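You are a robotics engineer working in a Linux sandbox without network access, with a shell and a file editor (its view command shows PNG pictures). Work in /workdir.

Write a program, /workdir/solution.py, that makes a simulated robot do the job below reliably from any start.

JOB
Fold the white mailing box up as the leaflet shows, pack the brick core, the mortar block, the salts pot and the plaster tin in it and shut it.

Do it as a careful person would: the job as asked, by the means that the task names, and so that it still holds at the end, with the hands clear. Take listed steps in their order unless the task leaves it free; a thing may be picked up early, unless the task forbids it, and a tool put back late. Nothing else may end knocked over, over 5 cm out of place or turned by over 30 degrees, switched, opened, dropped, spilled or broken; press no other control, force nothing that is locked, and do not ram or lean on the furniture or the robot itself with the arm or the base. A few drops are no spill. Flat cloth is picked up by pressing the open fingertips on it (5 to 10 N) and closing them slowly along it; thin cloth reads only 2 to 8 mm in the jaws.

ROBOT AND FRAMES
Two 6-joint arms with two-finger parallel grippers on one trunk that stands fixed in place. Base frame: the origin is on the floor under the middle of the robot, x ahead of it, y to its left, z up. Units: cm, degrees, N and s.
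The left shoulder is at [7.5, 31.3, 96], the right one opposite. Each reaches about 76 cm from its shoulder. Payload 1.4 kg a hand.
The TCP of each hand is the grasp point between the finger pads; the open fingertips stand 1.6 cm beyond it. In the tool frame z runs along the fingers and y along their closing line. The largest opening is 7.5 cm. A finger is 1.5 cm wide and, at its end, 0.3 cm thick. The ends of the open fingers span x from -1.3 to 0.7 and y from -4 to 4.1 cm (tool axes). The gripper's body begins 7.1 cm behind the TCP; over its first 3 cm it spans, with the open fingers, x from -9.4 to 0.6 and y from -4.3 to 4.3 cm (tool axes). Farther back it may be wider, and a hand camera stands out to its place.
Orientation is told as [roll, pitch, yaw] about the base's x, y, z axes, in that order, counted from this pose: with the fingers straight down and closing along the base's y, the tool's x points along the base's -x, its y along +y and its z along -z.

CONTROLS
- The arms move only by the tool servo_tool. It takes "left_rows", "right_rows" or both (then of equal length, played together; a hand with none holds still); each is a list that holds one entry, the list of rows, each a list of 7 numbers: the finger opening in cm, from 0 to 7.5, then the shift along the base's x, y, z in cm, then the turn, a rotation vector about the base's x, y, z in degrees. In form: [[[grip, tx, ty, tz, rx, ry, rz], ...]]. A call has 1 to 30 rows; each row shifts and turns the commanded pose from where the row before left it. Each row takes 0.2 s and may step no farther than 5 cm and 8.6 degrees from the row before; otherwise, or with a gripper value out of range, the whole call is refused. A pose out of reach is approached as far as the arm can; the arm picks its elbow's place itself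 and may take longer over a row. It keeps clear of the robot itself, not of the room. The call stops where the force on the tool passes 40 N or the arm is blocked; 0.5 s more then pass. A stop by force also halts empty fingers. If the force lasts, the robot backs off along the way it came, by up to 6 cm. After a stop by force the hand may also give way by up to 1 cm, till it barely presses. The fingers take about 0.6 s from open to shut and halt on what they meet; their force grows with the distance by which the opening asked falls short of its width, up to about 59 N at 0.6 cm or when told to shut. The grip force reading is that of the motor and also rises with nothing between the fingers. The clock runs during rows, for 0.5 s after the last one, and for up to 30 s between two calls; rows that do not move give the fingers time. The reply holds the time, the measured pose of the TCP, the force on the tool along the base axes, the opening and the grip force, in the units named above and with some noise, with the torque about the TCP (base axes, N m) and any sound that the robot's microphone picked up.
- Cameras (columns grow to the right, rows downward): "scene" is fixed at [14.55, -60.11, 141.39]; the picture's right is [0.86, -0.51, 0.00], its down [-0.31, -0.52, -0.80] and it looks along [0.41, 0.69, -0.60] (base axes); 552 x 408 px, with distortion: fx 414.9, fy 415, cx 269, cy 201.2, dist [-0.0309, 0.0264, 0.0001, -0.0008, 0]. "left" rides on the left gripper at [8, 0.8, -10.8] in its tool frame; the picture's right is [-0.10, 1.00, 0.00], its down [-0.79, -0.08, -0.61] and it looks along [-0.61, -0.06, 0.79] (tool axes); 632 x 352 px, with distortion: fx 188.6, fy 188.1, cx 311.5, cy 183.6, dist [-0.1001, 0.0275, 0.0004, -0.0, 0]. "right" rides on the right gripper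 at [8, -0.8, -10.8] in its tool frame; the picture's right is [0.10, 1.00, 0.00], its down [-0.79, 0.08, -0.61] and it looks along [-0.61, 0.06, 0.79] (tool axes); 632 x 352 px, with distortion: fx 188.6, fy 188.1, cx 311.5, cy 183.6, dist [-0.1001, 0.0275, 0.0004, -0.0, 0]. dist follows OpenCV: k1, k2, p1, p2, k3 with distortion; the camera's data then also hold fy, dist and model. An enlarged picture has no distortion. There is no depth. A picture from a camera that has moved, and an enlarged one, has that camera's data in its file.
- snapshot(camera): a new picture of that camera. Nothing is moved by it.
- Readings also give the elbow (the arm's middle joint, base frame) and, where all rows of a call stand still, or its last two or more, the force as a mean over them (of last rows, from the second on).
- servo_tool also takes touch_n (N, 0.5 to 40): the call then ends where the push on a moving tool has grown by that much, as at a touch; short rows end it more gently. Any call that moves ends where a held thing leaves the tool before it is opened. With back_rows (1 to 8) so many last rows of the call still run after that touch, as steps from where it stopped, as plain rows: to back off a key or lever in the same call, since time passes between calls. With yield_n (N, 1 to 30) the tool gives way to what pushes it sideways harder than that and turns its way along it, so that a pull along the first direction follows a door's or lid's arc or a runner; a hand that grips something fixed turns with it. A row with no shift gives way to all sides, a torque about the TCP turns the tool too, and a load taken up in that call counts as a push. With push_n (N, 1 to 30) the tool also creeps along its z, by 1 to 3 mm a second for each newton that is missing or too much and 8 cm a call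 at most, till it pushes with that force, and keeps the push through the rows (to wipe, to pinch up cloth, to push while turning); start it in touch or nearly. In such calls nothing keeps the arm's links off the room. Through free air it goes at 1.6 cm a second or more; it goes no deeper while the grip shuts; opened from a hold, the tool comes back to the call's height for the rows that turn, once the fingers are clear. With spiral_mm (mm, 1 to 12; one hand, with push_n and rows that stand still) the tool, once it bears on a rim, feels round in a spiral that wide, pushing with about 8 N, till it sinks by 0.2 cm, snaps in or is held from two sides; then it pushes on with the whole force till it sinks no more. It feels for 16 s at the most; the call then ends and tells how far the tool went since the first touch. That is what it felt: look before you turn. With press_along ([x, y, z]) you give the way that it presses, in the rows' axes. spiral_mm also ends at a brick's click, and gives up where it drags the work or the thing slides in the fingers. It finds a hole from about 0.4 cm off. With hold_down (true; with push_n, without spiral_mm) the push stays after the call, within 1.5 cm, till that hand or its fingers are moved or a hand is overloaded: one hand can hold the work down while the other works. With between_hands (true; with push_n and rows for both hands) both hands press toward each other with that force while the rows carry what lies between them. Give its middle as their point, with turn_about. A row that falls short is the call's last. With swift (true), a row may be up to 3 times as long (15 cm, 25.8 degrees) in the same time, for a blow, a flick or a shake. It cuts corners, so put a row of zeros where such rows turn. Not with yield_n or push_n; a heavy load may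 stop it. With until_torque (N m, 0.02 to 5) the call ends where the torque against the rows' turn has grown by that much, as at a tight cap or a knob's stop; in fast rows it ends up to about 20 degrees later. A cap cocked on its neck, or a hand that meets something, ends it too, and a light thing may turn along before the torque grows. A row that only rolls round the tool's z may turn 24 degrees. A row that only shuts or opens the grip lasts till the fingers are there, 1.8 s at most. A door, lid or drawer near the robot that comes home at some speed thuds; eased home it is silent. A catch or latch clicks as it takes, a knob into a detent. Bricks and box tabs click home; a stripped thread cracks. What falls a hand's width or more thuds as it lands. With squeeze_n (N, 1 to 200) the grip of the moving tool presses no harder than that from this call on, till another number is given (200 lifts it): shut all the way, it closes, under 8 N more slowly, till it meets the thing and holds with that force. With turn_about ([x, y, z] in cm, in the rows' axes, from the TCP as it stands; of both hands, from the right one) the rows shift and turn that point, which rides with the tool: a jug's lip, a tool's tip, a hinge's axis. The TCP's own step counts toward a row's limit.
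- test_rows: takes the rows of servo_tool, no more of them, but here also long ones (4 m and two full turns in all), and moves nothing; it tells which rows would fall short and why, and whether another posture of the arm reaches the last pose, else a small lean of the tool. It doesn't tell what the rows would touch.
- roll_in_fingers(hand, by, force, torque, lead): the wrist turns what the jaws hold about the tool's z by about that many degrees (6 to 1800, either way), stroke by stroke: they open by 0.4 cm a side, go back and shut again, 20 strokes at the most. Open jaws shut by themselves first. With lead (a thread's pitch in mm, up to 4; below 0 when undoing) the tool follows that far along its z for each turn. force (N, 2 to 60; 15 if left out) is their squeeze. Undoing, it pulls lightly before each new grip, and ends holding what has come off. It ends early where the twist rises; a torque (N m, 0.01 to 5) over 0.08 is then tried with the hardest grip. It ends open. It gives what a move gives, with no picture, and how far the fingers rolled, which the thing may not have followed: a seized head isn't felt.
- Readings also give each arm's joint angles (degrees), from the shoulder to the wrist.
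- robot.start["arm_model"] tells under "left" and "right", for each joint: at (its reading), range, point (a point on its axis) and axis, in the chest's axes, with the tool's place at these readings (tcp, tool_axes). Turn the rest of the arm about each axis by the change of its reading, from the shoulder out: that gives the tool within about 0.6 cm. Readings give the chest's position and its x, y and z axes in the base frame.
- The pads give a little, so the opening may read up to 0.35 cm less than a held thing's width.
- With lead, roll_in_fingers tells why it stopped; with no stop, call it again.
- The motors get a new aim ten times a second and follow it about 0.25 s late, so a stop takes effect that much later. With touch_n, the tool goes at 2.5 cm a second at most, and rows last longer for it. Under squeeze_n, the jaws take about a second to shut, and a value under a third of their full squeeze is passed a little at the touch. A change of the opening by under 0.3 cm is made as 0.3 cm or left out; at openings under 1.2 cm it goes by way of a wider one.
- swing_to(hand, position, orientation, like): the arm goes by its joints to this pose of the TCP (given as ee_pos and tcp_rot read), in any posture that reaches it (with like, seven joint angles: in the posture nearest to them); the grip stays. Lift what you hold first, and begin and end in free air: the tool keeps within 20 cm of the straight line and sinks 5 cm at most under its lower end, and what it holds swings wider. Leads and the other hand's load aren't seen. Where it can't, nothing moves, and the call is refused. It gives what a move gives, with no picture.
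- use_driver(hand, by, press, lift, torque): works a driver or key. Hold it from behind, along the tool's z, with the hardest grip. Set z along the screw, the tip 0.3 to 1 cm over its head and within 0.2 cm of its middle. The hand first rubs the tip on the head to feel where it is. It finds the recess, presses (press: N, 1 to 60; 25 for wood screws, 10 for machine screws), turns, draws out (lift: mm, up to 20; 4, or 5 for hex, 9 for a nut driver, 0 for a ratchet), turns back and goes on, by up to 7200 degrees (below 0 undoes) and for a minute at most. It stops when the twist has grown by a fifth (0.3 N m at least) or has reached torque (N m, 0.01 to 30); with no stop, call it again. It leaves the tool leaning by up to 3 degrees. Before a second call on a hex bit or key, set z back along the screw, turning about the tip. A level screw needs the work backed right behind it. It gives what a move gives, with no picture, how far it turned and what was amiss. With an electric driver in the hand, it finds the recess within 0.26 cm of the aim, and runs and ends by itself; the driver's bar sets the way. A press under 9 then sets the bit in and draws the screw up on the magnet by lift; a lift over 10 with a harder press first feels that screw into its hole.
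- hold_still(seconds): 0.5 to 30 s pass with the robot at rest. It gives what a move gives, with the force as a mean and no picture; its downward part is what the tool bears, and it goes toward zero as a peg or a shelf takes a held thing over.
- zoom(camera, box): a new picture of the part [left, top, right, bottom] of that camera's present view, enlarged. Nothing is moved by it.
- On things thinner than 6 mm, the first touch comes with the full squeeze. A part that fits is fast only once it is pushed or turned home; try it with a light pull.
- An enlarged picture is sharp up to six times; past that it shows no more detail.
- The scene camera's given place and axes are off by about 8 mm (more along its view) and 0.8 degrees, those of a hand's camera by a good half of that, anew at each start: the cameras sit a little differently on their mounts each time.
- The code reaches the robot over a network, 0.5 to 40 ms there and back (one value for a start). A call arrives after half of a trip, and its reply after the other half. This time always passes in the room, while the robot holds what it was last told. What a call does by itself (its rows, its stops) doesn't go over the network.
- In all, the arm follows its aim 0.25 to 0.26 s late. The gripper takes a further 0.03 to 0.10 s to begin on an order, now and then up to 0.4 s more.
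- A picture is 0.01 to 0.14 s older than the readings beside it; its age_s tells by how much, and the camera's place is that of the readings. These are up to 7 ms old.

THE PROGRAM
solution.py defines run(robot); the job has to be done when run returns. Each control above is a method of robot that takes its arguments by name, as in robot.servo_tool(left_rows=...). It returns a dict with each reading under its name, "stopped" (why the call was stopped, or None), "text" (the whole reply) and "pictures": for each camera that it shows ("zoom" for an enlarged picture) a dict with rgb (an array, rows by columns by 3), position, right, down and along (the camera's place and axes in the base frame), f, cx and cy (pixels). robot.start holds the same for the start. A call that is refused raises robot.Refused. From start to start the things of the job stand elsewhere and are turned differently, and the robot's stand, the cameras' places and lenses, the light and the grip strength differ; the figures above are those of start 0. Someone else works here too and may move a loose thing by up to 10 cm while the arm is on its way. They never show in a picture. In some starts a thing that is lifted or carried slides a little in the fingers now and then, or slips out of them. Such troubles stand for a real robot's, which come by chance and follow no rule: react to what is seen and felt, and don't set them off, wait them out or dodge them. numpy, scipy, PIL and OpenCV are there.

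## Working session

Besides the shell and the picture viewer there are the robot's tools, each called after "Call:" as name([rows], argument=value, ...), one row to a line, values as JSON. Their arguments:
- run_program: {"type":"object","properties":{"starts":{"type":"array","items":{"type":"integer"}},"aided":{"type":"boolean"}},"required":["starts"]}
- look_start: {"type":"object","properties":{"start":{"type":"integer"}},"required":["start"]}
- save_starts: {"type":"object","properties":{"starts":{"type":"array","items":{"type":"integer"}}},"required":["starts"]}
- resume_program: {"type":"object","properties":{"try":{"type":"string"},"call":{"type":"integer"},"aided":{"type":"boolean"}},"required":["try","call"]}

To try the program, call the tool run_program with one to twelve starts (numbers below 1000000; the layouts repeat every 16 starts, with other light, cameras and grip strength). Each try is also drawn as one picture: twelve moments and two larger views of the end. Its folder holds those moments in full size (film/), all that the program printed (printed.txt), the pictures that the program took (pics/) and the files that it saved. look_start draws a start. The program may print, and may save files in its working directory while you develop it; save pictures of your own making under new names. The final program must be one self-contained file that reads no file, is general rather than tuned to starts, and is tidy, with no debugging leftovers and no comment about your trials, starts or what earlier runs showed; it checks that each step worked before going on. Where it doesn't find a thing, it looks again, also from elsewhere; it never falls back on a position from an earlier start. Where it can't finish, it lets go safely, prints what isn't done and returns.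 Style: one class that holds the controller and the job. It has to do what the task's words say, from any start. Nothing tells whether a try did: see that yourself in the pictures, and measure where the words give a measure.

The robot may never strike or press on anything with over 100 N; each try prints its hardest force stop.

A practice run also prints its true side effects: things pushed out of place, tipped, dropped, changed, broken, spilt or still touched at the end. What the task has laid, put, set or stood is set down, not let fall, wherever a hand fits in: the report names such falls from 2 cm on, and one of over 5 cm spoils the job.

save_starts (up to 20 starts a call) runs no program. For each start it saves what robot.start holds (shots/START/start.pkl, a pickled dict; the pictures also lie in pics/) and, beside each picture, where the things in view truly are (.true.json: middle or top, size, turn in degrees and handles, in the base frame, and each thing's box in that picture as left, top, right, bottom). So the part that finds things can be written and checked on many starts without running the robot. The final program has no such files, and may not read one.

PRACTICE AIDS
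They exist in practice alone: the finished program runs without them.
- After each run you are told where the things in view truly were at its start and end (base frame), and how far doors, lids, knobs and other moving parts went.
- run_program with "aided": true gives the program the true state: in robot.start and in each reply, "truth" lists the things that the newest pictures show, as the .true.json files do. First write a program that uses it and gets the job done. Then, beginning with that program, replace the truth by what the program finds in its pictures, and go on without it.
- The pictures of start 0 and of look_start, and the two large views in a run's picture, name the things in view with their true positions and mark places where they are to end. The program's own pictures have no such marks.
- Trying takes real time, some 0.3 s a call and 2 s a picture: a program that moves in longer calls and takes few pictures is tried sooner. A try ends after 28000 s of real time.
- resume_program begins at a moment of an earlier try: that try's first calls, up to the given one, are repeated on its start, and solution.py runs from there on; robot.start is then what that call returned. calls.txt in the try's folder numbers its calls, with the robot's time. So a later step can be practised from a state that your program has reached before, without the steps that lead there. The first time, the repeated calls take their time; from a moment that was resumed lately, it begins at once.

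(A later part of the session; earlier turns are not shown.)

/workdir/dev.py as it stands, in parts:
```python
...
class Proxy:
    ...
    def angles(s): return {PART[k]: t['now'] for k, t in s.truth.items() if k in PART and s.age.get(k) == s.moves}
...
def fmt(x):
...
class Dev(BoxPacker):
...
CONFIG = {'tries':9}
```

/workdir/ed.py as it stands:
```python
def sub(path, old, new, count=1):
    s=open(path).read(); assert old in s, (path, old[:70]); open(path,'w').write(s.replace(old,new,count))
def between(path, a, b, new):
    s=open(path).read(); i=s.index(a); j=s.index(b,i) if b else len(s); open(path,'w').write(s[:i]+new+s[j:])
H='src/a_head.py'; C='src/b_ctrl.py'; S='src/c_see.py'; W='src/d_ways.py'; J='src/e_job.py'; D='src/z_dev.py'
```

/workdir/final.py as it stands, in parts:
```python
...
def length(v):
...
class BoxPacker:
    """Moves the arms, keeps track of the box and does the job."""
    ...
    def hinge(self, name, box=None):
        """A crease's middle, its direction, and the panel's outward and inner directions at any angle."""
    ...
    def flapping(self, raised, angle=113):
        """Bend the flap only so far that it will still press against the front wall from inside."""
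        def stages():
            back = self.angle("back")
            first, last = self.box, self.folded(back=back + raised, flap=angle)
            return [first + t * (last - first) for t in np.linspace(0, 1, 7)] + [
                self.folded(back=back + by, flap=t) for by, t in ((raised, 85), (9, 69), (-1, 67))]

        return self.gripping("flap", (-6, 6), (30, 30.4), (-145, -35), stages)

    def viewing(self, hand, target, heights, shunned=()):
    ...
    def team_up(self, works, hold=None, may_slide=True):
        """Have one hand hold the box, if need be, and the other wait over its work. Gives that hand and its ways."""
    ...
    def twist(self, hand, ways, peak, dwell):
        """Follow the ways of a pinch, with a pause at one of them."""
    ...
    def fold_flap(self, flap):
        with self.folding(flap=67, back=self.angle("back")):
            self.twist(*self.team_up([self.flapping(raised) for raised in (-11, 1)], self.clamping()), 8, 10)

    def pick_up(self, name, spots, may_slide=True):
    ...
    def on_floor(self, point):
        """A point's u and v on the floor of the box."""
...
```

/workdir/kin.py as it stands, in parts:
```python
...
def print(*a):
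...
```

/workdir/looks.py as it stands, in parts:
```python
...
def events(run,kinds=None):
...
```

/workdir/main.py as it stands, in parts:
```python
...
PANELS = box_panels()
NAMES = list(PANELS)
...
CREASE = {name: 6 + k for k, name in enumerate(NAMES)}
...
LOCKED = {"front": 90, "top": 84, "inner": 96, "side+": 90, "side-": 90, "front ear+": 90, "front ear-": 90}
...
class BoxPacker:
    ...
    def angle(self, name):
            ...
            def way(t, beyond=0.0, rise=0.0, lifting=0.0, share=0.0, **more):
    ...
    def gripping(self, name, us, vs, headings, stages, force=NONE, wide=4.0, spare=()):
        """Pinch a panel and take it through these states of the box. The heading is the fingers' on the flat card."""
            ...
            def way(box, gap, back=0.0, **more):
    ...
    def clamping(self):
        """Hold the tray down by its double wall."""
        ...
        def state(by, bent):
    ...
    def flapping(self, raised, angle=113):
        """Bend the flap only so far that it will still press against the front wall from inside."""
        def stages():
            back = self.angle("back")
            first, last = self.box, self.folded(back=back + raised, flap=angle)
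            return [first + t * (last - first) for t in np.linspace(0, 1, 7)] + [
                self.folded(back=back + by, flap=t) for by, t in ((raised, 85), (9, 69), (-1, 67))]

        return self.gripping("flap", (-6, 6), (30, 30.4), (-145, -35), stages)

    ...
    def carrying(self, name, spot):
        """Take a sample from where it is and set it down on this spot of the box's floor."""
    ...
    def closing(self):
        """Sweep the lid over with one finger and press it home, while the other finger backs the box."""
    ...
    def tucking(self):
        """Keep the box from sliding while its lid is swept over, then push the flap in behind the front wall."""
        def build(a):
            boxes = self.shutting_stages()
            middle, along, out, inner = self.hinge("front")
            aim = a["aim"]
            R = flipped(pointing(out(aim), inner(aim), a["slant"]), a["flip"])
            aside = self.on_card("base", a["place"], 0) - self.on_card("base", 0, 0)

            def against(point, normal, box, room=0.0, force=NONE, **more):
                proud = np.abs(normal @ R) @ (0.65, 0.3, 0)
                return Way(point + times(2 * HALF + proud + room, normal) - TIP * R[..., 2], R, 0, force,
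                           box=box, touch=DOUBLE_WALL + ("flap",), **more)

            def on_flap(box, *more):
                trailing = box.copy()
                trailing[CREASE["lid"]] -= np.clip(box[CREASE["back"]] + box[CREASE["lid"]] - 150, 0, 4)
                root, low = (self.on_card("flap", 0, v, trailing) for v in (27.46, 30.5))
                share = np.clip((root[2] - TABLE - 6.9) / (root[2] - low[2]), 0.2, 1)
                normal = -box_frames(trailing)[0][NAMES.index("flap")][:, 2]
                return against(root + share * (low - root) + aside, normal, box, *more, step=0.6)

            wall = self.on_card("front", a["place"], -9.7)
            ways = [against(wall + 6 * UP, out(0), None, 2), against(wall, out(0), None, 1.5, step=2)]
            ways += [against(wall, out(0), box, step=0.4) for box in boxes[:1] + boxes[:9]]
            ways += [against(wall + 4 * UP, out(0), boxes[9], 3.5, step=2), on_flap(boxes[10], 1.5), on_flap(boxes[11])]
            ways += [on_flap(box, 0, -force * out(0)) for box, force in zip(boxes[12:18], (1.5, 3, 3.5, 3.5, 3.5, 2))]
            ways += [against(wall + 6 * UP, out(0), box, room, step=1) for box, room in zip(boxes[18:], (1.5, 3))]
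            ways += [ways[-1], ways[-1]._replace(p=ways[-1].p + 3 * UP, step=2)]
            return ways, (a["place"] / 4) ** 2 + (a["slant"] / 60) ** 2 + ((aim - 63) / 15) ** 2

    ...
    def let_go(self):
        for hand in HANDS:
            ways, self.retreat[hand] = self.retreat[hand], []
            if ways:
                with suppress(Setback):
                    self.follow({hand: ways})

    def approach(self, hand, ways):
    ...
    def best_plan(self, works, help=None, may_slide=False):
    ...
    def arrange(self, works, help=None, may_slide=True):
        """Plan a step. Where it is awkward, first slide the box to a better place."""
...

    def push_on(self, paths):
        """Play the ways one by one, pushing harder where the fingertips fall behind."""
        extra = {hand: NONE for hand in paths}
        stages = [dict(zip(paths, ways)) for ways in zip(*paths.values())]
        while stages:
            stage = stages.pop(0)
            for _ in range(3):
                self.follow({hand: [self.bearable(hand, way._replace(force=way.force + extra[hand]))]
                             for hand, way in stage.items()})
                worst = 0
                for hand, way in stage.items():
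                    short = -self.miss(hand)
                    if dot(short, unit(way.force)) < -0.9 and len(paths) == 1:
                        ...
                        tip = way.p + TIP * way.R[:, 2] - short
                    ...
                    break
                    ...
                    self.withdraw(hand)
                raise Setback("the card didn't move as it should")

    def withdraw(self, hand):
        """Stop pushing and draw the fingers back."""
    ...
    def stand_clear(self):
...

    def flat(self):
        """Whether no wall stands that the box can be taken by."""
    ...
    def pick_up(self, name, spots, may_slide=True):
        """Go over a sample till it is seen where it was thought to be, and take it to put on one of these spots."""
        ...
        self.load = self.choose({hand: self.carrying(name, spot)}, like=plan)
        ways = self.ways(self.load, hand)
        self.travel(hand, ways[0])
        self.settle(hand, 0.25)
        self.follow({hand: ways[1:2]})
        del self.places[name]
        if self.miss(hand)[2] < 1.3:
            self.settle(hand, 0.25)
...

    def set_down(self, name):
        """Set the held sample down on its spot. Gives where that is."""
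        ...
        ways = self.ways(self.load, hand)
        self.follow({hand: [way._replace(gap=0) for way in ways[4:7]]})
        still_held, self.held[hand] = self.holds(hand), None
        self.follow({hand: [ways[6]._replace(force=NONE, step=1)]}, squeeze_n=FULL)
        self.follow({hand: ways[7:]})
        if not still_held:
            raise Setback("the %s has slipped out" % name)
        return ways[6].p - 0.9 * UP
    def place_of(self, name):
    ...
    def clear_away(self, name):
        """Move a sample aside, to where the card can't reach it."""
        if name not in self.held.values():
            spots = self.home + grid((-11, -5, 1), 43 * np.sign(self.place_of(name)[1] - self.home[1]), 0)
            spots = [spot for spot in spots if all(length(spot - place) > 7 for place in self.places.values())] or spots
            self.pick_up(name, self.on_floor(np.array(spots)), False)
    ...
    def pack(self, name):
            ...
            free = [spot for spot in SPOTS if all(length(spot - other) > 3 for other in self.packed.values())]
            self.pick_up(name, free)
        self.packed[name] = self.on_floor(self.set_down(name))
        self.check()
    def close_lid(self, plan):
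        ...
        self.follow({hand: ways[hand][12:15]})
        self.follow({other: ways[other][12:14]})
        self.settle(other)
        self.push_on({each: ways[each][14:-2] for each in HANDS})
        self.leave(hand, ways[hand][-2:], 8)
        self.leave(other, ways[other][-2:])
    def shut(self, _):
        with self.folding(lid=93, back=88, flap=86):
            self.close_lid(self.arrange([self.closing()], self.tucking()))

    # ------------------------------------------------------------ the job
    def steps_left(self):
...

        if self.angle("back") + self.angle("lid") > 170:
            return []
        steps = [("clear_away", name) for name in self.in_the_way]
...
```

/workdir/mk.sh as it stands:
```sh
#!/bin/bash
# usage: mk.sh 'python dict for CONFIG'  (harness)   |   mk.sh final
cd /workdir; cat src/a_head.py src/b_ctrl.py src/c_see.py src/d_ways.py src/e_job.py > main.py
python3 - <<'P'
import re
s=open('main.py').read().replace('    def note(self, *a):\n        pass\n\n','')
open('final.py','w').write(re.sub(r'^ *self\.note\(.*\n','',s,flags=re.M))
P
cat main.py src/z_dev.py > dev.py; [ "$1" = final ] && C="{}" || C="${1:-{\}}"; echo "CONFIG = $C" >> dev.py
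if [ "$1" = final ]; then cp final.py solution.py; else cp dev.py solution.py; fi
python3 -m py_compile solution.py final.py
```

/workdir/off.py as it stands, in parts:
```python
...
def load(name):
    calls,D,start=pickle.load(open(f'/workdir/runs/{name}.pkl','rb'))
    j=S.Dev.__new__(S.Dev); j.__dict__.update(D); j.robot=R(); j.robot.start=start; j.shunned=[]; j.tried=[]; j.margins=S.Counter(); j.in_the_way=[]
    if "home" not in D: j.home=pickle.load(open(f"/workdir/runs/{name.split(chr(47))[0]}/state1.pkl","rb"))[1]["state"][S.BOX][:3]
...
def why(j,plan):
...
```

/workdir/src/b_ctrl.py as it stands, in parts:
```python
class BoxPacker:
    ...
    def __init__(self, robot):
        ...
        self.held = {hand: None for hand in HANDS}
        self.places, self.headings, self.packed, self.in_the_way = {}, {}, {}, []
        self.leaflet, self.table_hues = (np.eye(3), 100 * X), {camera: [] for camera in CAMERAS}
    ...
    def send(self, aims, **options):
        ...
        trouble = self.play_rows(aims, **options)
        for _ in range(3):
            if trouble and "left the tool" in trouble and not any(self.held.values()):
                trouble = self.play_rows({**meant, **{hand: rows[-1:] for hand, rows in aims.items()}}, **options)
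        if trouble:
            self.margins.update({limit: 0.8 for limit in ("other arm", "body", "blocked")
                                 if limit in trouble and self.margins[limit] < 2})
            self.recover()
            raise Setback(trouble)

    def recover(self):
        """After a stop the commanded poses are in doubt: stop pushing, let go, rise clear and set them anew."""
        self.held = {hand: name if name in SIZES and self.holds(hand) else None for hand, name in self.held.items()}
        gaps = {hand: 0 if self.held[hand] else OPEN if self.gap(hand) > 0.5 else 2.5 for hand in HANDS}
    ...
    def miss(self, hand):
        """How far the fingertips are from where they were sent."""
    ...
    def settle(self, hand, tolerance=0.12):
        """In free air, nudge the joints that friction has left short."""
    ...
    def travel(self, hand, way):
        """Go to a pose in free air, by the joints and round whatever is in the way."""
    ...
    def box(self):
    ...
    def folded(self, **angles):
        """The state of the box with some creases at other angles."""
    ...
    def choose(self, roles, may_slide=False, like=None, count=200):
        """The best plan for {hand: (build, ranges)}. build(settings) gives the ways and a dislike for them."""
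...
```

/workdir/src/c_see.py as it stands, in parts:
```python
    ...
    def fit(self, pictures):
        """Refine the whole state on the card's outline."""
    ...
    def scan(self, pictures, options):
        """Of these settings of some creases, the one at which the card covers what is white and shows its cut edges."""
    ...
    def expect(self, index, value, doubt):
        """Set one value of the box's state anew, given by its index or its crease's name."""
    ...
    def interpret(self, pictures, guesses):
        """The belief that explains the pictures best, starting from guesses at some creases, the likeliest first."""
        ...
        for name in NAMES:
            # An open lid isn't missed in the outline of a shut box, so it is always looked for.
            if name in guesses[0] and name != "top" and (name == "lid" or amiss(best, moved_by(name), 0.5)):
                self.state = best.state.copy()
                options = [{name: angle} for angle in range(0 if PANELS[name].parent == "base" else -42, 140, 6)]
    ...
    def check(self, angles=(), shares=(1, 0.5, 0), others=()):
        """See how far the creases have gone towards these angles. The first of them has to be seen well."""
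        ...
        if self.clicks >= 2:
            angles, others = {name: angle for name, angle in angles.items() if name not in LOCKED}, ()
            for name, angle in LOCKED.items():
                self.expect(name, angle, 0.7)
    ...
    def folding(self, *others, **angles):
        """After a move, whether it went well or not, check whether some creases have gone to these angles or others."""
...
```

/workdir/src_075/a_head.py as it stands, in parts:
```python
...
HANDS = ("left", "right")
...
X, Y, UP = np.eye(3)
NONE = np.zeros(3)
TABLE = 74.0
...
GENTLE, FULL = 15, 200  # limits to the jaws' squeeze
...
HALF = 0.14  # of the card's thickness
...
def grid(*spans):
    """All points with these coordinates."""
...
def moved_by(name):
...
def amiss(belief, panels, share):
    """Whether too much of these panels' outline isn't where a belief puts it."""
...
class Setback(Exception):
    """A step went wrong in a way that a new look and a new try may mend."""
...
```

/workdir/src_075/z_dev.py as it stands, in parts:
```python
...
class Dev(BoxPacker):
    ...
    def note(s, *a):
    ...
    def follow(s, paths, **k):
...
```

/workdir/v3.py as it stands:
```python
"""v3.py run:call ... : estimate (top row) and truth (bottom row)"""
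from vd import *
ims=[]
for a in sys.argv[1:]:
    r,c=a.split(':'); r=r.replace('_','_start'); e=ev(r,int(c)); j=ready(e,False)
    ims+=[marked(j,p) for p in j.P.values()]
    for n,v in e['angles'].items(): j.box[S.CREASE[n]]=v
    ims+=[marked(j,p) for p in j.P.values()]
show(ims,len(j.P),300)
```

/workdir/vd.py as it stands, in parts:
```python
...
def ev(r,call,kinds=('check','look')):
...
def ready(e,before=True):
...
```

```bash
cd /workdir && cat > _e2.py <<'E'
from ed import *
# --- tuck: wider approach from above, lower the lid when the flap's edge rides on the finger
sub(W,'''            ways += [against(wall + 4 * UP, out(0), boxes[9], 3.5, step=2), on_flap(boxes[10], 1.5), on_flap(boxes[11])]
''','''            touch = on_flap(boxes[11])
            ways += [against(wall + 10.5 * UP, out(0), boxes[9], 5, step=2), touch._replace(p=touch.p + 3 * UP), touch]
''')
sub(J,'''    def push_on(self, paths):
        """Play the ways one by one, pushing harder where the fingertips fall behind."""
        extra = {hand: NONE for hand in paths}
''','''    def push_on(self, paths, extra=None):
        """Play the ways one by one, pushing harder where the fingertips fall behind. Gives that extra force."""
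        extra = extra or {hand: NONE for hand in paths}
''')
sub(J,'''                raise Setback("the card didn't move as it should")
''','''                raise Setback("the card didn't move as it should")
        return extra
''')
sub(J,'''        self.follow({other: ways[other][12:14]})
        self.settle(other)
        self.push_on({each: ways[each][14:-2] for each in HANDS})
''','''        for _ in range(3):
            self.follow({other: ways[other][12:13]})
            self.follow({hand: ways[hand][14:15], other: ways[other][13:14]})
            self.settle(other)
            extra = self.push_on({each: ways[each][14:18] for each in HANDS})
            self.note("ride", self.miss(hand)[2])
            if self.miss(hand)[2] < 0.3:
                break
            # The lid is so high that the flap's edge rides on the finger and holds it up.
            ways[hand] = [way._replace(p=way.p - 0.45 * UP) for way in ways[hand]]
        self.push_on({each: ways[each][18:-2] for each in HANDS}, extra)
''')
# --- flap: refold with the lid drawn open
sub(W,'''        """Bend the flap only so far that it will still press against the front wall from inside."""
        def stages():
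            back = self.angle("back")
            first, last = self.box, self.folded(back=back + raised, flap=angle)
            return [first + t * (last - first) for t in np.linspace(0, 1, 7)] + [
                self.folded(back=back + by, flap=t) for by, t in ((raised, 85), (9, 69), (-1, 67))]
''','''        """With the lid well open, bend the flap only so far that it will still press against the front wall."""
        def stages():
            back, lid = min(self.angle("back"), 40), min(self.angle("lid"), 8)
            first, last = self.box, self.folded(back=back + raised, lid=lid, flap=angle)
            return [first + t * (last - first) for t in np.linspace(0, 1, 7)] + [
                self.folded(back=back + by, lid=lid, flap=t) for by, t in ((raised, 85), (9, 69), (-1, 67))]
''')
# --- samples
sub(C,"self.packed, self.in_the_way =","self.packed, self.misplaced =")
import re
s=open(J).read().replace("self.in_the_way","self.misplaced"); open(J,'w').write(s)
sub(J,'''        self.follow({hand: [way._replace(gap=0) for way in ways[4:7]]})
        still_held''','''        self.follow({hand: [way._replace(gap=0) for way in ways[4:7]]})
        if self.miss(hand)[2] > 1.2 and len(self.shunned) < 2:
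            self.follow({hand: ways[4:5]})
            self.put_back(hand)
            raise Setback("the %s doesn't go down there" % name)
        still_held''')
sub(J,'''    def set_down(self, name):''','''    def put_back(self, hand):
        """Return the held sample to where it was taken from."""
        ways = self.ways(self.load, hand)
        self.travel(hand, ways[3])
        self.follow({hand: [ways[2]._replace(step=1)]})
        self.held[hand] = None
        self.follow({hand: ways[1::-1]}, squeeze_n=FULL)

    def set_down(self, name):''')
sub(J,'''                ways = self.ways(self.load, hand)
                with suppress(Setback):
                    self.travel(hand, ways[3])
                    self.follow({hand: [ways[2]._replace(step=1)] + ways[1::-1]})
                self.held[hand] = None
''','''                with suppress(Setback):
                    self.put_back(hand)
''')
sub(J,'''        """Move a sample aside, to where the card can't reach it."""
        if name not in self.held.values():
            spots = self.home + grid((-11, -5, 1), 43 * np.sign(self.place_of(name)[1] - self.home[1]), 0)
''','''        """Move a sample aside, to where the hand reaches it easily and the card doesn't."""
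        if name not in self.held.values():
            aside = np.clip(self.home[1] + 43 * np.sign(self.place_of(name)[1] - self.home[1]), -47, 49)
            spots = grid(self.home[0] + np.array([-11, -5, 1]), aside, TABLE + HALF)
''')
sub(J,'''            self.pick_up(name, free)
''','''            if not self.tries["clear_away", name]:
                if self.best_plan([self.carrying(name, spot) for spot in free]).cost > 4.5:
                    self.misplaced.append(name)
                    raise Setback("the %s is too far off to go straight in" % name)
            self.pick_up(name, free)
''')
sub(S,'''            # An open lid isn't missed in the outline of a shut box, so it is always looked for.
            if name in guesses[0] and name != "top" and (name == "lid" or amiss(best, moved_by(name), 0.5)):
''','''            # An open lid or a flap that sticks out isn't missed in the outline of a shut box, so both are looked for.
            hidden = "lid" in guesses[0] and name in ("lid", "flap")
            if name in guesses[0] and name != "top" and (hidden or amiss(best, moved_by(name), 0.5)):
''')
E
python _e2.py && sed -i 's/j.in_the_way=\[\]/j.misplaced=[]/' off.py && ./mk.sh "{'tries':9}" && grep -n "^NAMES\|^PANELS" -A3 src/a_head.py | head -30; grep -n "def grid" -A4 src/a_head.py; cat src/z_dev.py | sed -n 1,131p | grep -n "def \|kind" 
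```

```text
244:PANELS = box_panels()
245:NAMES = list(PANELS)
246-CARD = range(len(NAMES))
247-# The state of the box: x, y, z, two small tilts, its heading and then each crease's angle.
248-POSE = [0, 1, 5]
389:def grid(*spans):
390-    """All points with these coordinates."""
391-    return vec(*np.meshgrid(*spans)).reshape(-1, len(spans))
392-
393-
9:def LOG(*a):
13:def DUMP(name, x):
16:def START(): return int(os.getcwd().split('start')[-1].split('_')[0]) if LIVE else int(os.environ.get('START', 0))
22:    def __init__(s, r, calls=0):
24:    def absorb(s, rep):
29:    def __getattr__(s, n):
30:        def f(**k):
37:    def angles(s): return {PART[k]: t['now'] for k, t in s.truth.items() if k in PART and s.age.get(k) == s.moves}
38:    def text(s, full=False):
45:def fmt(x):
52:    def note(s, *a):
69:    def follow(s, paths, **k):
77:    def send(s, aims, **k):
80:    def record(s):
89:    def develop(s, p):
92:    def event(s, kind, before, **more):
93:        DUMP('looks.pkl', dict(kind=kind, call=s.robot.calls, pictures=s.__dict__.pop('raw', []), before=before, state=s.state.copy(), spread=s.spread.copy(), mount=s.camera_mount,
95:    def interpret(s, pictures, guesses):
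98:    def adopt(s, belief):
104:    def find_sample(s, picture, name, *a):
108:    def mark(s, text):
110:    def survey(s):
113:    def attempt(s, step, name):
122:def run(robot):
```

```bash
cd /workdir && cat > _a.py <<'E'
from vd import *
import re
def show_(r,e):
    j=ready(e); t=time.time(); b=j.interpret(list(j.P.values()),e['guesses']); T=e['angles']; bx=b.state[S.BOX]
    print(r,e['call'],'%.1fs'%(time.time()-t),' '.join('%s %d/%d'%(n,bx[S.CREASE[n]],T.get(n,-99)) for n in ('back','lid','flap')),b.hits.sum(),b.misses.sum(),flush=True)
for r in sys.argv[1:]:
    for e in events(r,('check',)):
        if 'lid' in e['guesses'][0] and 'flap' in e['guesses'][0]: show_(r,e)
E
sed -i '1a import sys' _a.py
(python _a.py 075_start138 > /tmp/a1 2>&1 &) ; python _a.py 075_start128 075_start131 075_start132 075_start133 075_start134 075_start135 075_start136 075_start137 075_start139 075_start141 075_start147 074_start113 074_start111 074_start112; sleep 20; cat /tmp/a1
```

```text
075_start128 679 1.5s back 84/87 lid 96/94 flap 86/85 520 47
075_start131 751 1.6s back 85/87 lid 95/93 flap 64/86 454 83
075_start132 742 1.4s back 86/87 lid 89/94 flap 61/85 338 69
075_start133 715 1.6s back 88/87 lid 92/94 flap 86/85 508 55
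075_start134 672 1.4s back 86/87 lid 94/94 flap 86/85 383 43
075_start134 677 1.5s back 87/87 lid 92/94 flap 86/85 538 59
075_start135 772 1.5s back 85/87 lid 89/94 flap 86/85 393 49
075_start136 808 1.2s back 85/87 lid 89/94 flap 86/85 286 16
075_start137 805 1.5s back 85/87 lid 95/94 flap 86/85 532 96
075_start139 706 1.5s back 86/87 lid 93/94 flap 86/85 581 38
075_start141 754 1.4s back 86/87 lid 89/94 flap 86/85 390 21
075_start147 791 1.4s back 86/87 lid 94/94 flap 86/85 437 30
074_start113 719 2.7s back 64/68 lid 57/54 flap 60/58 307 109
074_start113 776 1.4s back 86/87 lid 96/94 flap 86/85 418 114
074_start111 700 1.4s back 87/87 lid 93/94 flap 86/85 479 41
074_start111 705 1.4s back 87/87 lid 93/94 flap 86/85 459 57
074_start111 710 1.3s back 87/87 lid 93/94 flap 86/-99 425 37
074_start112 780 1.4s back 86/87 lid 94/94 flap 86/85 541 26
075_start138 727 2.3s back 85/86 lid 65/78 flap 86/3 449 44
075_start138 751 3.9s back 75/-99 lid 79/56 flap 126/3 237 171
075_start138 756 3.4s back 51/-99 lid 54/54 flap 80/3 482 40
075_start138 808 2.5s back 85/86 lid 64/78 flap 86/-2 509 32
075_start138 832 3.7s back 77/-99 lid 86/56 flap 138/0 216 127
075_start138 837 3.3s back 50/50 lid 56/55 flap 86/0 507 74
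075_start138 892 2.1s back 52/54 lid 57/55 flap 86/-9 358 28
075_start138 946 2.0s back 52/54 lid 58/55 flap 86/-11 320 37
075_start138 1003 1.9s back 52/53 lid 58/55 flap 86/-11 427 44
075_start138 1071 2.0s back 53/54 lid 57/55 flap 86/-11 283 20
075_start138 1138 2.2s back 69/69 lid 56/55 flap 86/-14 379 45
```

```bash
cd /workdir && python v3.py 075_138:756 075_138:946 && cat > _b.py <<'E'
from vd import *
for c in (727,756,837,892,946,1003,1071,1138):
    e=ev('075_start138',c); j=ready(e,False); P=list(j.P.values()); T=e['angles']
    a=j.scan(P,[{'flap':t} for t in range(-42,140,6)])
    f0=j.fit(P)
    for n in ('lid','flap'): j.expect(n,T[n],4)
    f1=j.fit(P); k=[S.NAMES.index(n) for n in ('lid','flap','wing+','wing-')]
    print(c,a,'old',f0.hits[k],f0.misses[k],f0.hits.sum(),f0.misses.sum(),'true',f1.hits[k],f1.misses[k],f1.hits.sum(),f1.misses.sum())
E
python _b.py
```

```text
727 {'flap': 78} old [38  0  0  0] [14  2  0  0] 368 34 true [52 32  0  0] [5 1 0 0] 452 25
756 {'flap': 60} old [33  0 42 13] [3 0 4 0] 482 41 true [33  0 42 13] [3 0 4 0] 482 41
837 {'flap': -6} old [18  0 25  6] [ 7 10  0  0] 508 83 true [19 10 25  6] [5 0 0 0] 532 77
892 {'flap': 72} old [18  0  6 28] [1 0 7 1] 358 28 true [18  0  6 28] [1 1 7 1] 358 29
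946 {'flap': 66} old [36  0  0 26] [ 1  8 13  0] 320 37 true [36  0  0 26] [ 1  0 13  0] 320 29
1003 {'flap': 66} old [36  0  8 32] [3 0 5 0] 429 43 true [36  0  7 32] [3 0 6 0] 428 44
1071 {'flap': 72} old [13  0  8 16] [0 0 9 0] 282 21 true [13  0  8 16] [0 0 9 0] 282 21
1138 {'flap': 132} old [49  0  0 11] [10  7  0  0] 379 46 true [49  0  0 10] [3 0 0 0] 378 32
```

View /tmp/v.png

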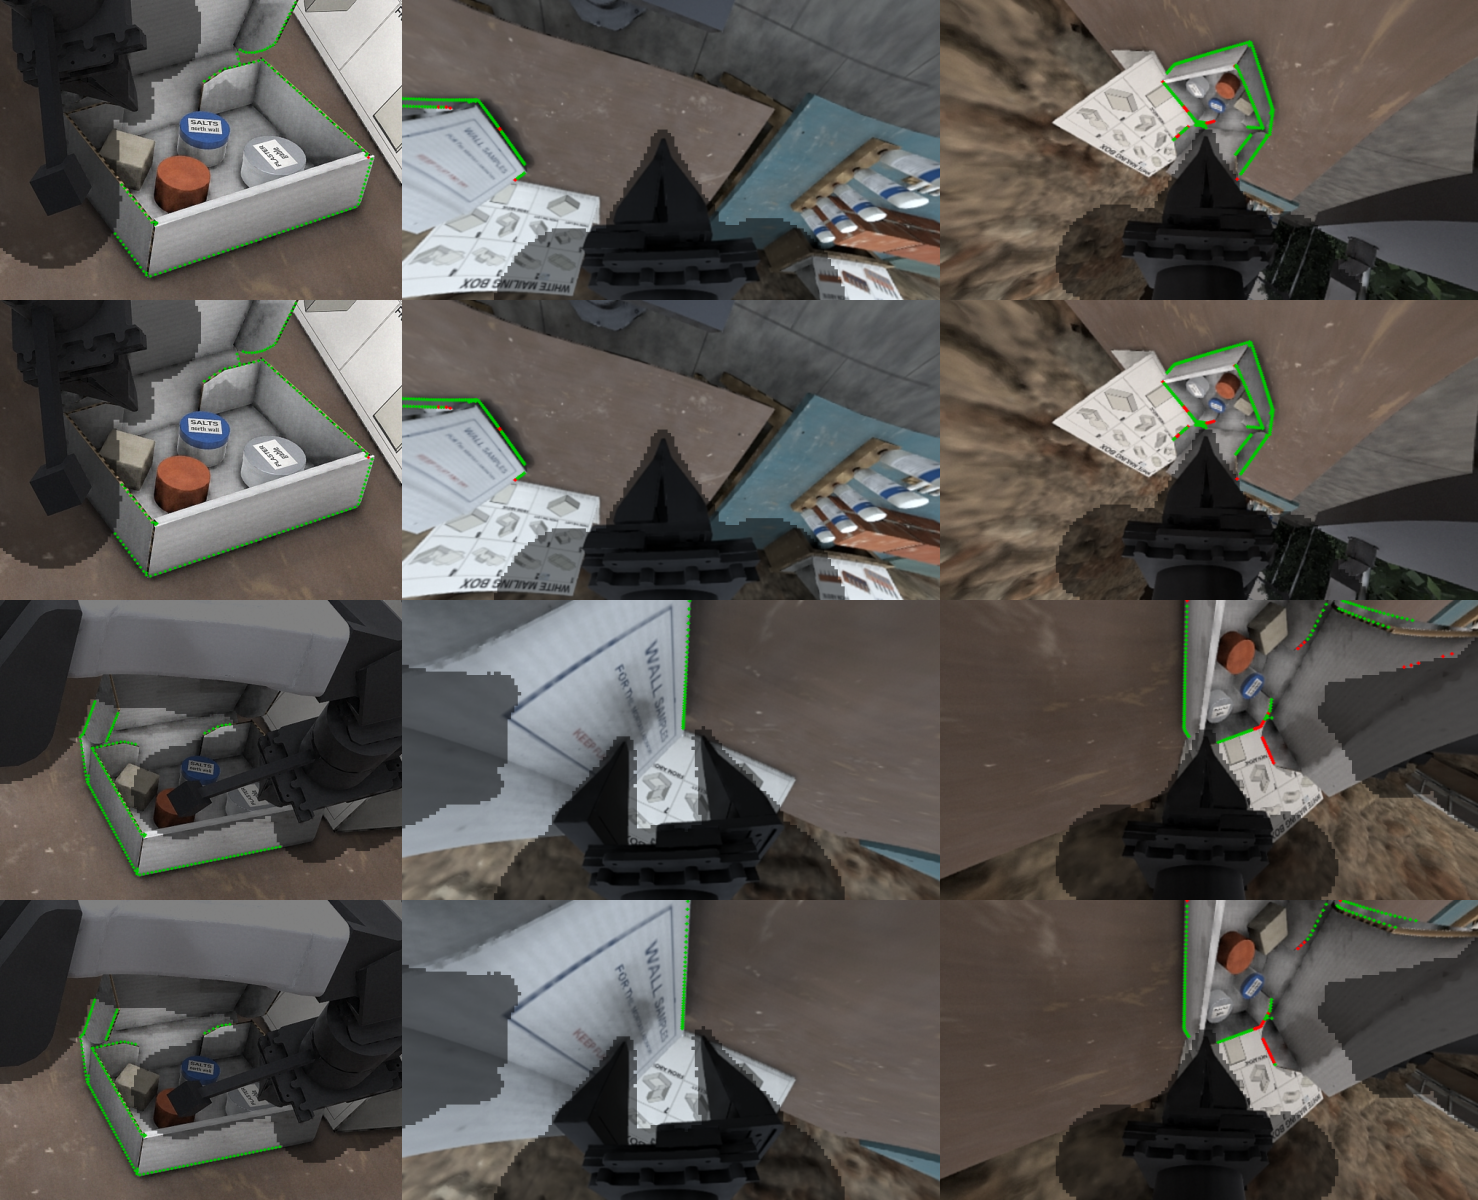

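```bash
cd /workdir && sed -n 1,36p src/z_dev.py; sed -n 104,131p src/z_dev.py; cat mk.sh
```

```text
# ================= development harness =================
import os, pickle, time, traceback, sys
np.set_printoptions(precision=2, suppress=True, linewidth=220)
import types
_m = types.ModuleType('solmod'); sys.modules['solmod'] = _m; _m.Way = Way; Way.__module__ = 'solmod'
LIVE = 'runs' in os.getcwd()
def LOG(*a):
    if LIVE:
        with open('log.txt', 'a') as f: print(*a, file=f)
    else: print(*a, flush=True)
def DUMP(name, x):
    if LIVE:
        with open(name, 'ab') as f: pickle.dump(x, f)
def START(): return int(os.getcwd().split('start')[-1].split('_')[0]) if LIVE else int(os.environ.get('START', 0))
PART = {'front wall': 'front', 'wall top': 'top', 'inner wall': 'inner', 'back wall': 'back', 'lid': 'lid', 'lid flap': 'flap'}
for _w, _t in (('right', '+'), ('left', '-')):
    PART.update({_w + ' side': 'side' + _t, _w + ' front ear': 'front ear' + _t, _w + ' back ear': 'back ear' + _t, _w + ' lid wing': 'wing' + _t})
SHORT = {n: n.replace('front ear', 'fe').replace('back ear', 'be').replace('side', 's').replace('wing', 'w') for n in NAMES}
class Proxy:
    def __init__(s, r, calls=0):
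        s.r = r; s.start = r.start; s.Refused = r.Refused; s.calls = calls; s.moves = 0; s.truth = {}; s.age = {}; s.absorb(r.start)
    def absorb(s, rep):
        T = rep.get('truth') or []
        if isinstance(T, dict): T = T['things']
        T = {t['name'].replace('white mailing box ', ''): t for t in T}
        s.age.update({k: s.moves for k in T}); s.truth.update(T)
    def __getattr__(s, n):
        def f(**k):
            s.calls += 1; s.moves += n not in ('snapshot', 'zoom'); rep = getattr(s.r, n)(**k); s.absorb(rep)
            for l in rep.get('text', '').split('\n'):
                if any(w in l.lower() for w in ('sound', 'heard', 'click', 'thud', 'out of reach')): LOG(f'   ## c{s.calls}', l[-100:])
            if rep.get('stopped'): LOG(f'   ## c{s.calls} stopped', rep['stopped'])
            return rep
        return f
    def find_sample(s, picture, name, *a):
        found = super().find_sample(picture, name, *a)
        if 'raw' in s.__dict__: s.event('things', (s.state.copy(), s.spread.copy()))
        return found
    def mark(s, text):
        LOG(f'== {s.count} {text} call {s.robot.calls} t={s.reading["clock"]:.0f} cpu={time.process_time():.0f}')
    def survey(s):
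        if not s.count:
            s.mark('survey'); super().survey(); s.count = 1
    def attempt(s, step, name):
        s.old_truth = s.robot.truth
        if LIVE: pickle.dump((s.robot.calls, {k: v for k, v in s.__dict__.items() if k not in ('robot', 'load', 'raw')}, dict(s.robot.start)), open(f'state{s.count}.pkl', 'wb'))
        if s.count >= CONFIG.get('until', 999) or step == CONFIG.get('before') or s.tries[step, name] >= CONFIG.get('tries', 99): raise Done
        s.mark(f'{step} {name}' + (f' AGAIN{s.tries[step, name] + 1}' if s.tries[step, name] else ''))
        s.count += 1
        if 'exp' in CONFIG and step == CONFIG['at']:
            G = dict(globals()); exec(open('/workdir/' + CONFIG['exp']).read(), G); G['experiment'](s); raise Done
        super().attempt(step, name)
def run(robot):
    src = CONFIG.get('resume', {}); src = src.get(START()) if isinstance(src, dict) else src
    if src and robot.start.get('clock', 1) > 0.01:
        calls, D, start = pickle.load(open(f'/workdir/runs/{src}.pkl', 'rb'))
        job = Dev.__new__(Dev); job.__dict__.update(D); job.robot = Proxy(robot, calls); job.robot.truth = {**job.old_truth, **job.robot.truth}; job.robot.start = start; job.load = None
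    else: job = Dev(Proxy(robot))
    try: job.do_job()
    except Done: LOG('STOPPED BY HARNESS')
    except Exception: LOG(traceback.format_exc()[-700:])
    job.mark('end'); LOG('LEFT', len(job.steps_left()), job.robot.text(True))
#!/bin/bash
# usage: mk.sh 'python dict for CONFIG'  (harness)   |   mk.sh final
cd /workdir; cat src/a_head.py src/b_ctrl.py src/c_see.py src/d_ways.py src/e_job.py > main.py
python3 - <<'P'
import re
s=open('main.py').read().replace('    def note(self, *a):\n        pass\n\n','')
open('final.py','w').write(re.sub(r'^ *self\.note\(.*\n','',s,flags=re.M))
P
cat main.py src/z_dev.py > dev.py; [ "$1" = final ] && C="{}" || C="${1:-{\}}"; echo "CONFIG = $C" >> dev.py
if [ "$1" = final ]; then cp final.py solution.py; else cp dev.py solution.py; fi
python3 -m py_compile solution.py final.py
```

```bash
cd /workdir && cat > _e3.py <<'E'
from ed import *
sub(J,'''        with self.folding(lid=93, back=88, flap=86):
            self.close_lid(self.arrange([self.closing()], self.tucking()))
''','''        with self.folding(dict(lid=79, back=86, flap=4), lid=93, back=88, flap=86):
            self.close_lid(self.arrange([self.closing()], self.tucking()))
        if not self.closed():
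            # A flap that has missed the box may have been bent back.
            self.stand_clear()
            self.expect("flap", 10, 30)
            self.check({"flap": 66, "lid": self.angle("lid"), "back": self.angle("back")})
''')
sub(J,'''        if self.angle("back") + self.angle("lid") > 170:
            return []''','''        if self.closed():
            return []''')
sub(J,'''    def flat(self):''','''    def closed(self):
        return self.angle("back") + self.angle("lid") > 170

    def flat(self):''')
sub(S,'''            angles, others = {name: angle for name, angle in angles.items() if name not in LOCKED}, ()
''','''            angles = {name: angle for name, angle in angles.items() if name not in LOCKED}
            others = [guess for guess in others if not set(guess) & set(LOCKED)]
''')
sub(D,"job.load = None\n","job.load = None; job.misplaced = []\n")
E
python _e3.py && ./mk.sh "{'tries':9}" && cat > _a.py <<'E'
from off import *
import time
j=load('075_start138/state20'); S.Dev.note=lambda s,*a:print('   ',*[S.fmt(x) for x in a])
print(j.box[:6].round(1))
for st in (dict(back=86,lid=79,flap=4),dict(back=69,lid=56,flap=0),dict(back=52,lid=55,flap=-10)):
    for n,v in st.items(): j.box[S.CREASE[n]]=v
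    print(st)
    plan=j.best_plan([j.flapping(r) for r in (-11,1)],j.clamping()); print(S.fmt(plan)); why(j,plan)
    plan=j.best_plan([j.flapping(r) for r in (-11,1)]); print(S.fmt(plan)); why(j,plan)
E
python _a.py
```

```text
[53.5 -7.2 74.1 -0.  -0.  20.6]
{'back': 86, 'lid': 79, 'flap': 4}
73.2 r{u:5.8 v:30 heading:-53 flip:-0.31} l{u:-5 v:-10 heading:55 flip:-0.49}
   right dislike 0.6 strain [0.2 0.8 0.8 0.8 0.8 0.8 0.8 0.8 1.2 0.8 0.8 0.8 0.8 0.8 0. ] play [108.  46.  19.  54.   9.  66.]
   left dislike 0.5 strain [51.  51.8 51.6 51.4] play [ 87.  25. -30.  -5.  55.  16.]
   crowd [ 0.   0.   0.   1.   4.6 12.1 13.2 15.2 11.6  0.2  0.   0.1  0.1  0.1  0.1]
0.5 r{u:0.38 v:30 heading:-48 flip:-0.13}
   right dislike 0.4 strain [0.1 0.1 0.1 0.1 0.1 0.1 0.1 0.1 0.1 0.1 0.1 0.1 0.1 0.  0. ] play [105.  57.  53.  50.  10.  62.]
{'back': 69, 'lid': 56, 'flap': 0}
69.4 r{u:1.7 v:30 heading:-63 flip:-0.83} l{u:-5 v:-10 heading:55 flip:-0.51}
   right dislike 0.2 strain [0.  0.  0.  0.  0.  0.  0.  0.  0.  0.  0.  0.1 0.1 0.  0. ] play [108.  63.  16.  28.  45.  72.]
   left dislike 0.5 strain [53.7 58.  57.  55.9] play [ 87.  25. -30.  -5.  55.  16.]
   crowd [ 0.3  2.4  2.4  9.5  8.3  0.7  1.5  7.7 10.7  0.1  0.1  0.1  0.1  0.1  0.3]
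0.1 r{u:-0.95 v:30 heading:-67 flip:-0.54}
   right dislike 0.1 strain [0. 0. 0. 0. 0. 0. 0. 0. 0. 0. 0. 0. 0. 0. 0.] play [108.  66.  20.  20.  42.  74.]
{'back': 52, 'lid': 55, 'flap': -10}
3.4 l{u:2.5 v:30 heading:-37 flip:-0.82} r{u:-0.89 v:-10 heading:76 flip:1}
   left dislike 0.6 strain [0.9 1.1 1.1 1.1 1.1 1.1 1.1 1.1 1.7 1.  1.  1.  1.  1.  0. ] play [99. 56.  2. 10. 17. 58.]
   right dislike 0.0 strain [0.  0.1 0.1 0.1] play [131.  53.  28.  31.  86. 111.]
   crowd [0.7 0.7 0.7 0.4 0.6 0.9 0.6 0.2 0.1 0.  0.2 0.  0.  0.  0. ]
0.2 r{u:-1.2 v:30 heading:-64 flip:-1}
   right dislike 0.1 strain [0. 0. 0. 0. 0. 0. 0. 0. 0. 0. 0. 0. 0. 0. 0.] play [107.  71.  16.  17.  33.  61.]
```

```bash
cd /workdir && cat > _a.py <<'E'
from off import *
import time
S.Dev.note=lambda s,*a:print('   ',*[S.fmt(x) for x in a])
def side_clamp(j,side):
    s=S.PANELS[side].outward[0]
    build,ranges=j.gripping(side,(13.2*s,13.2*s),(-5,2),(55+90*s,125+90*s),lambda:[j.box]*2,-8*S.UP)
    def hold(a):
        w,d=build(a); return w[:4],d
    return hold,ranges
for run in ('075_start138/state20','075_start128/state17','075_start136/state20'):
  try: j=load(run)
  except Exception as e: print(e); continue
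  print(run,j.box[:6].round(1))
  for st in (dict(back=69,lid=56,flap=0),):
    for n,v in st.items(): j.box[S.CREASE[n]]=v
    print(st)
    W=[j.flapping(r) for r in (-11,1)]
    for side in S.EARS:
        plan=j.best_plan(W,side_clamp(j,side)); print(side,S.fmt(plan))
    plan=j.best_plan(W,j.clamping()); print(S.fmt(plan))
    plan=j.best_plan(W,j.clamping(),True); print(S.fmt(plan))
E
python _a.py; grep -h "^== .* shut" runs/075_start1{28,36,31}/log.txt
```

```text
075_start138/state20 [53.5 -7.2 74.1 -0.  -0.  20.6]
{'back': 69, 'lid': 56, 'flap': 0}
side+ 45.3 r{u:-5.2 v:30 heading:-35 flip:-0.32} l{u:13 v:2 heading:199 flip:0.58}
side- 30.9 r{u:-5.9 v:30 heading:-74 flip:-0.47} l{u:-13 v:1.9 heading:-29 flip:0.36}
68.9 r{u:0.48 v:30 heading:-67 flip:-0.16} l{u:-5 v:-10 heading:55 flip:-0.93}
5.6 r{u:-4.6 v:30 heading:-48 flip:-0.8} l{u:-2.1 v:-10 heading:101 flip:0.018} SLIDE{x:-10 y:13 turn:43}
075_start128/state17 [49.1 -9.1 74.1 -0.   0.  13.9]
{'back': 69, 'lid': 56, 'flap': 0}
side+ 43.2 r{u:-5.1 v:30 heading:-40 flip:-0.42} l{u:13 v:2 heading:215 flip:0.9}
side- 26.8 r{u:6 v:30 heading:-64 flip:-0.97} l{u:-13 v:-4 heading:-32 flip:1}
40.9 r{u:2.7 v:30 heading:-65 flip:-0.78} l{u:-5 v:-10 heading:55 flip:-0.69}
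6.7 r{u:1.6 v:30 heading:-75 flip:-1} l{u:-3 v:-10 heading:55 flip:-0.97} SLIDE{x:-6 y:5 turn:5.8}
075_start136/state20 [ 48.6 -10.2  74.1  -0.   -0.   11.3]
{'back': 69, 'lid': 56, 'flap': 0}
side+ 48.7 r{u:-4.9 v:30 heading:-39 flip:-0.54} l{u:13 v:1.9 heading:203 flip:1}
side- 27.3 r{u:6 v:30 heading:-63 flip:-0.8} l{u:-13 v:-3.3 heading:-31 flip:0.88}
42.5 r{u:3 v:30 heading:-60 flip:-0.94} l{u:-4.8 v:-10 heading:55 flip:-0.63}
7.0 l{u:-3.7 v:30 heading:-41 flip:-0.49} r{u:4.5 v:-10 heading:85 flip:0.78} SLIDE{x:-1.8 y:1.7 turn:-41}
== 18 shut lid call 631 t=1223 cpu=293
== 21 shut lid call 758 t=1449 cpu=343
== 22 shut lid call 698 t=1362 cpu=357
```

```bash
cd /workdir && cat > _e3.py <<'E'
from ed import *
sub(W,'''            first, last = self.box, self.folded(back=back + raised, lid=lid, flap=angle)
            return [first + t * (last - first) for t in np.linspace(0, 1, 7)] + [
                self.folded(back=back + by, lid=lid, flap=t) for by, t in ((raised, 85), (9, 69), (-1, 67))]
''','''            opened, last = self.folded(back=back, lid=lid), self.folded(back=back + raised, lid=lid, flap=angle)
            boxes = [opened + max(1 - 3 * t, 0) * (self.box - opened) + t * (last - opened) for t in np.linspace(0, 1, 7)]
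            return boxes + [self.folded(back=back + by, lid=lid, flap=t) for by, t in ((raised, 85), (9, 69), (-1, 67))]
''')
E
python _e3.py && ./mk.sh "{'tries':9}" && cat > _a.py <<'E'
from off import *
S.Dev.note=lambda s,*a:print('   ',*[S.fmt(x) for x in a])
for run in ('075_start138/state20','075_start128/state18','075_start136/state21','075_start131/state22'):
  j=load(run)
  print(run,j.box[:6].round(1))
  for st in (dict(back=69,lid=56,flap=0),):
    for n,v in st.items(): j.box[S.CREASE[n]]=v
    W=[j.flapping(r) for r in (-11,1)]
    plan=j.choose({'left':W[0],'right':j.clamping()}); print(S.fmt(plan)); why(j,plan)
    plan=j.best_plan(W,j.clamping(),True); print(S.fmt(plan))
E
python _a.py
```

```text
075_start138/state20 [53.5 -7.2 74.1 -0.  -0.  20.6]
90.8 l{u:6 v:30 heading:-35 flip:0.56} r{u:-4.8 v:-10 heading:55 flip:0.61}
   left dislike 1.0 strain [78.9 58.  58.  32.  35.8 45.  53.2 57.9 54.3 57.2 45.1 49.  49.  49.  24.8] play [ 93.  38. -40. -41.  16. -29.]
   right dislike 0.5 strain [3.1 0.7 4.4 4.5] play [132.  78.  60.  82.  84. 111.]
   crowd [3.1 5.9 5.9 0.  0.  0.  0.  0.  0.  0.  0.  0.  0.  0.  0. ]
7.7 l{u:-3.7 v:30 heading:-40 flip:-0.39} r{u:4.2 v:-10 heading:97 flip:0.75} SLIDE{x:-6.5 y:2.5 turn:-43}
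075_start128/state18 [49.1 -9.2 74.1 -0.   0.  14. ]
71.0 l{u:3.3 v:30 heading:-35 flip:0.17} r{u:-1.4 v:-10 heading:81 flip:0.67}
   left dislike 0.7 strain [57.4 44.6 44.6 31.6 37.1 46.8 54.1 57.3 52.  57.9 44.8 49.8 49.8 49.8 20.5] play [ 85.  39. -32. -33.  16. -29.]
   right dislike 0.0 strain [1.6 0.2 0.1 0.2] play [132.  64.  46.  36.  87. 118.]
   crowd [10.6 10.8 10.8  0.   0.   0.   0.   0.   0.   0.   0.   0.   0.   0.   0. ]
6.9 l{u:-4.1 v:30 heading:-40 flip:-0.44} r{u:3.8 v:-10 heading:88 flip:0.76} SLIDE{x:-3.5 y:0.72 turn:-42}
075_start136/state21 [ 48.5 -10.3  74.1  -0.   -0.   11.2]
70.8 l{u:1.5 v:30 heading:-36 flip:0.73} r{u:-1.1 v:-10 heading:71 flip:0.57}
   left dislike 0.6 strain [58.6 40.9 40.9 32.9 39.2 48.  54.7 56.8 50.4 58.  45.2 50.5 50.5 50.5 20.9] play [ 81.  40. -31. -33.  14. -30.]
   right dislike 0.1 strain [2.6 0.1 0.1 0.3] play [133.  72.  65.  51.  86. 115.]
   crowd [6.6 8.9 8.9 0.  0.  0.  0.  0.  0.  0.  0.  0.  0.  0.  0. ]
6.7 r{u:-3.3 v:30 heading:-48 flip:-0.16} l{u:-2 v:-10 heading:103 flip:0.4} SLIDE{x:-6 y:12 turn:59}
075_start131/state22 [49.8 -9.2 74.1  0.   0.  14. ]
73.4 l{u:2.4 v:30 heading:-35 flip:0.65} r{u:-1.6 v:-10 heading:84 flip:1}
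   left dislike 0.7 strain [60.6 44.2 44.2 32.4 37.2 46.8 55.1 59.9 56.7 59.3 46.3 50.6 50.6 50.6 21.3] play [ 86.  39. -32. -34.  15. -30.]
   right dislike 0.0 strain [1.4 0.2 0.2 0.2] play [132.  61.  38.  32.  85. 112.]
   crowd [10.7 10.7 10.7  0.   0.   0.   0.   0.   0.   0.   0.   0.   0.   0.   0. ]
5.2 l{u:-4.3 v:30 heading:-44 flip:-0.32} r{u:-1.7 v:-10 heading:104 flip:0.46} SLIDE{x:-3 y:0.37 turn:-44}
```

```bash
cd /workdir && cat > _e3.py <<'E'
from ed import *
sub(W,'''        return self.gripping("flap", (-6, 6), (30, 30.4), (-145, -35), stages)
''','''        return self.steering(stages)

    def steering(self, stages):
        """Take the lid through these states by its flap."""
        return self.gripping("flap", (-6, 6), (30, 30.4), (-145, -35), stages)
''')
sub(W,'''            boxes = [opened + max(1 - 3 * t, 0) * (self.box - opened) + t * (last - opened) for t in np.linspace(0, 1, 7)]
            return boxes + [self.folded(back=back + by, lid=lid, flap=t) for by, t in ((raised, 85), (9, 69), (-1, 67))]
''','''            return ([opened + max(1 - i / 2, 0) * (self.box - opened) + i / 6 * (last - opened) for i in range(7)]
                    + [self.folded(back=back + by, lid=lid, flap=t) for by, t in ((raised, 85), (9, 69), (-1, 67))])
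''')
sub(J,'''        with self.folding(flap=67, back=self.angle("back")):
            self.twist(*self.team_up([self.flapping(raised) for raised in (-11, 1)], self.clamping()), 8, 10)
''','''        if self.angle("lid") > 65:
            with self.folding(lid=55, back=60):
                reopening = self.steering(lambda: list(np.linspace(self.box, self.folded(back=55, lid=45), 5)))
                self.twist(*self.team_up([reopening]), 6, 0)
        else:
            with self.folding(flap=67, back=self.angle("back"), **({"lid": 35} if self.angle("lid") > 20 else {})):
                self.twist(*self.team_up([self.flapping(raised) for raised in (-11, 1)], self.clamping()), 8, 10)
''')
sub(D,'''    def mark(s, text):''','''    def close_lid(s, plan):
        if s.tries['shut', 'lid'] == 1 and (CONFIG.get('bias') or CONFIG.get('sabotage')):
            hand, other = plan.roles; out = s.hinge('front')[2](0)
            def ways(plan, each):
                W = BoxPacker.ways(plan, each)
                if each == hand: return [w._replace(p=w.p + CONFIG.get('bias', 0) * UP * (i > 8)) for i, w in enumerate(W)]
                return [w._replace(p=w.p + CONFIG.get('sabotage', 0) * (out + .5 * UP) * (i > 13), force=w.force * (not CONFIG.get('sabotage'))) for i, w in enumerate(W)]
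            s.ways = ways
        try: super().close_lid(plan)
        finally: s.__dict__.pop('ways', None)
    def mark(s, text):''')
E
python _e3.py && ./mk.sh "{'tries':5,'resume':{138:'075_start138/state19'}}" && awk 'length>120' final.py; cat > _a.py <<'E'
from off import *
S.Dev.note=lambda s,*a:print('   ',*[S.fmt(x) for x in a])
for run in ('075_start138/state19','075_start128/state18','075_start133/state18','075_start134/state18'):
  j=load(run)
  plan=j.best_plan([j.closing()],j.tucking()); print(run,S.fmt(plan)); why(j,plan)
j=load('075_start133/state14'); j.tries=S.Counter()
aside = np.clip(j.home[1] + 43 * np.sign(j.place_of('mortar block')[1] - j.home[1]), -47, 49)
spots = S.grid(j.home[0] + np.array([-11, -5, 1]), aside, S.TABLE + S.HALF); print(spots)
plan=j.best_plan([j.carrying('mortar block',s) for s in j.on_floor(spots)]); print(S.fmt(plan)); why(j,plan)
j.places['mortar block']=j.ways(plan,'left')[6].p-.9*S.UP; print(j.places)
free=[spot for spot in S.SPOTS if all(S.length(spot-o)>3 for o in j.packed.values())]
plan=j.best_plan([j.carrying('mortar block',s) for s in free]); print(S.fmt(plan)); why(j,plan)
E
python _a.py | cut -c1-220
```

```text
075_start138/state19 3.8 l{place:-1.3 slant:7.8 flip:0.67 lean:41} r{place:-1.1 aim:62 slant:-17 flip:-1}
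   left dislike 0.1 strain [0.  0.3 2.6 2.7 1.4 0.8 0.3 0.  0.  0.  0.  0.1 0.  0.  0.  0.  0.  0.  0.  0.  0.  0.  0.1 0.  0. ] play [116.  52.  10.  28.  50.  62.]
   right dislike 0.2 strain [0.  0.  0.  0.  0.  0.  0.  0.  0.  0.  1.3 0.8 0.3 0.  0.  0.  0.  0.1 0.7 0.9 0.3 0.  0.  0.  0. ] play [137.  54.   7.  16.  53. 105.]
   crowd [0. 0. 0. 0. 0. 0. 0. 0. 0. 0. 0. 0. 0. 0. 0. 0. 0. 0. 0. 0. 0. 0. 0. 0. 0.]
075_start128/state18 3.5 l{place:-1.3 slant:3.8 flip:0.86 lean:50} r{place:-0.92 aim:60 slant:-7.5 flip:-0.36}
   left dislike 0.1 strain [0.  0.2 2.6 2.6 1.4 0.7 0.2 0.  0.  0.  0.  0.1 0.  0.  0.  0.  0.  0.  0.  0.  0.  0.  0.1 0.  0. ] play [112.  54.  14.  32.  39.  65.]
   right dislike 0.1 strain [0.  0.  0.  0.  0.  0.  0.  0.  0.  0.  1.2 0.6 0.1 0.  0.  0.  0.  0.1 0.6 0.8 0.3 0.  0.  0.  0. ] play [139.  57.  19.  14.  54. 102.]
   crowd [0. 0. 0. 0. 0. 0. 0. 0. 0. 0. 0. 0. 0. 0. 0. 0. 0. 0. 0. 0. 0. 0. 0. 0. 0.]
Traceback (most recent call last):
  File "/workdir/_a.py", line 4, in <module>
    j=load(run)
  File "/workdir/off.py", line 7, in load
    calls,D,start=pickle.load(open(f'/workdir/runs/{name}.pkl','rb'))
                              ~~~~^^^^^^^^^^^^^^^^^^^^^^^^^^^^^^^^^^
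FileNotFoundError: [Errno 2] No such file or directory: '/workdir/runs/075_start133/state18.pkl'
```

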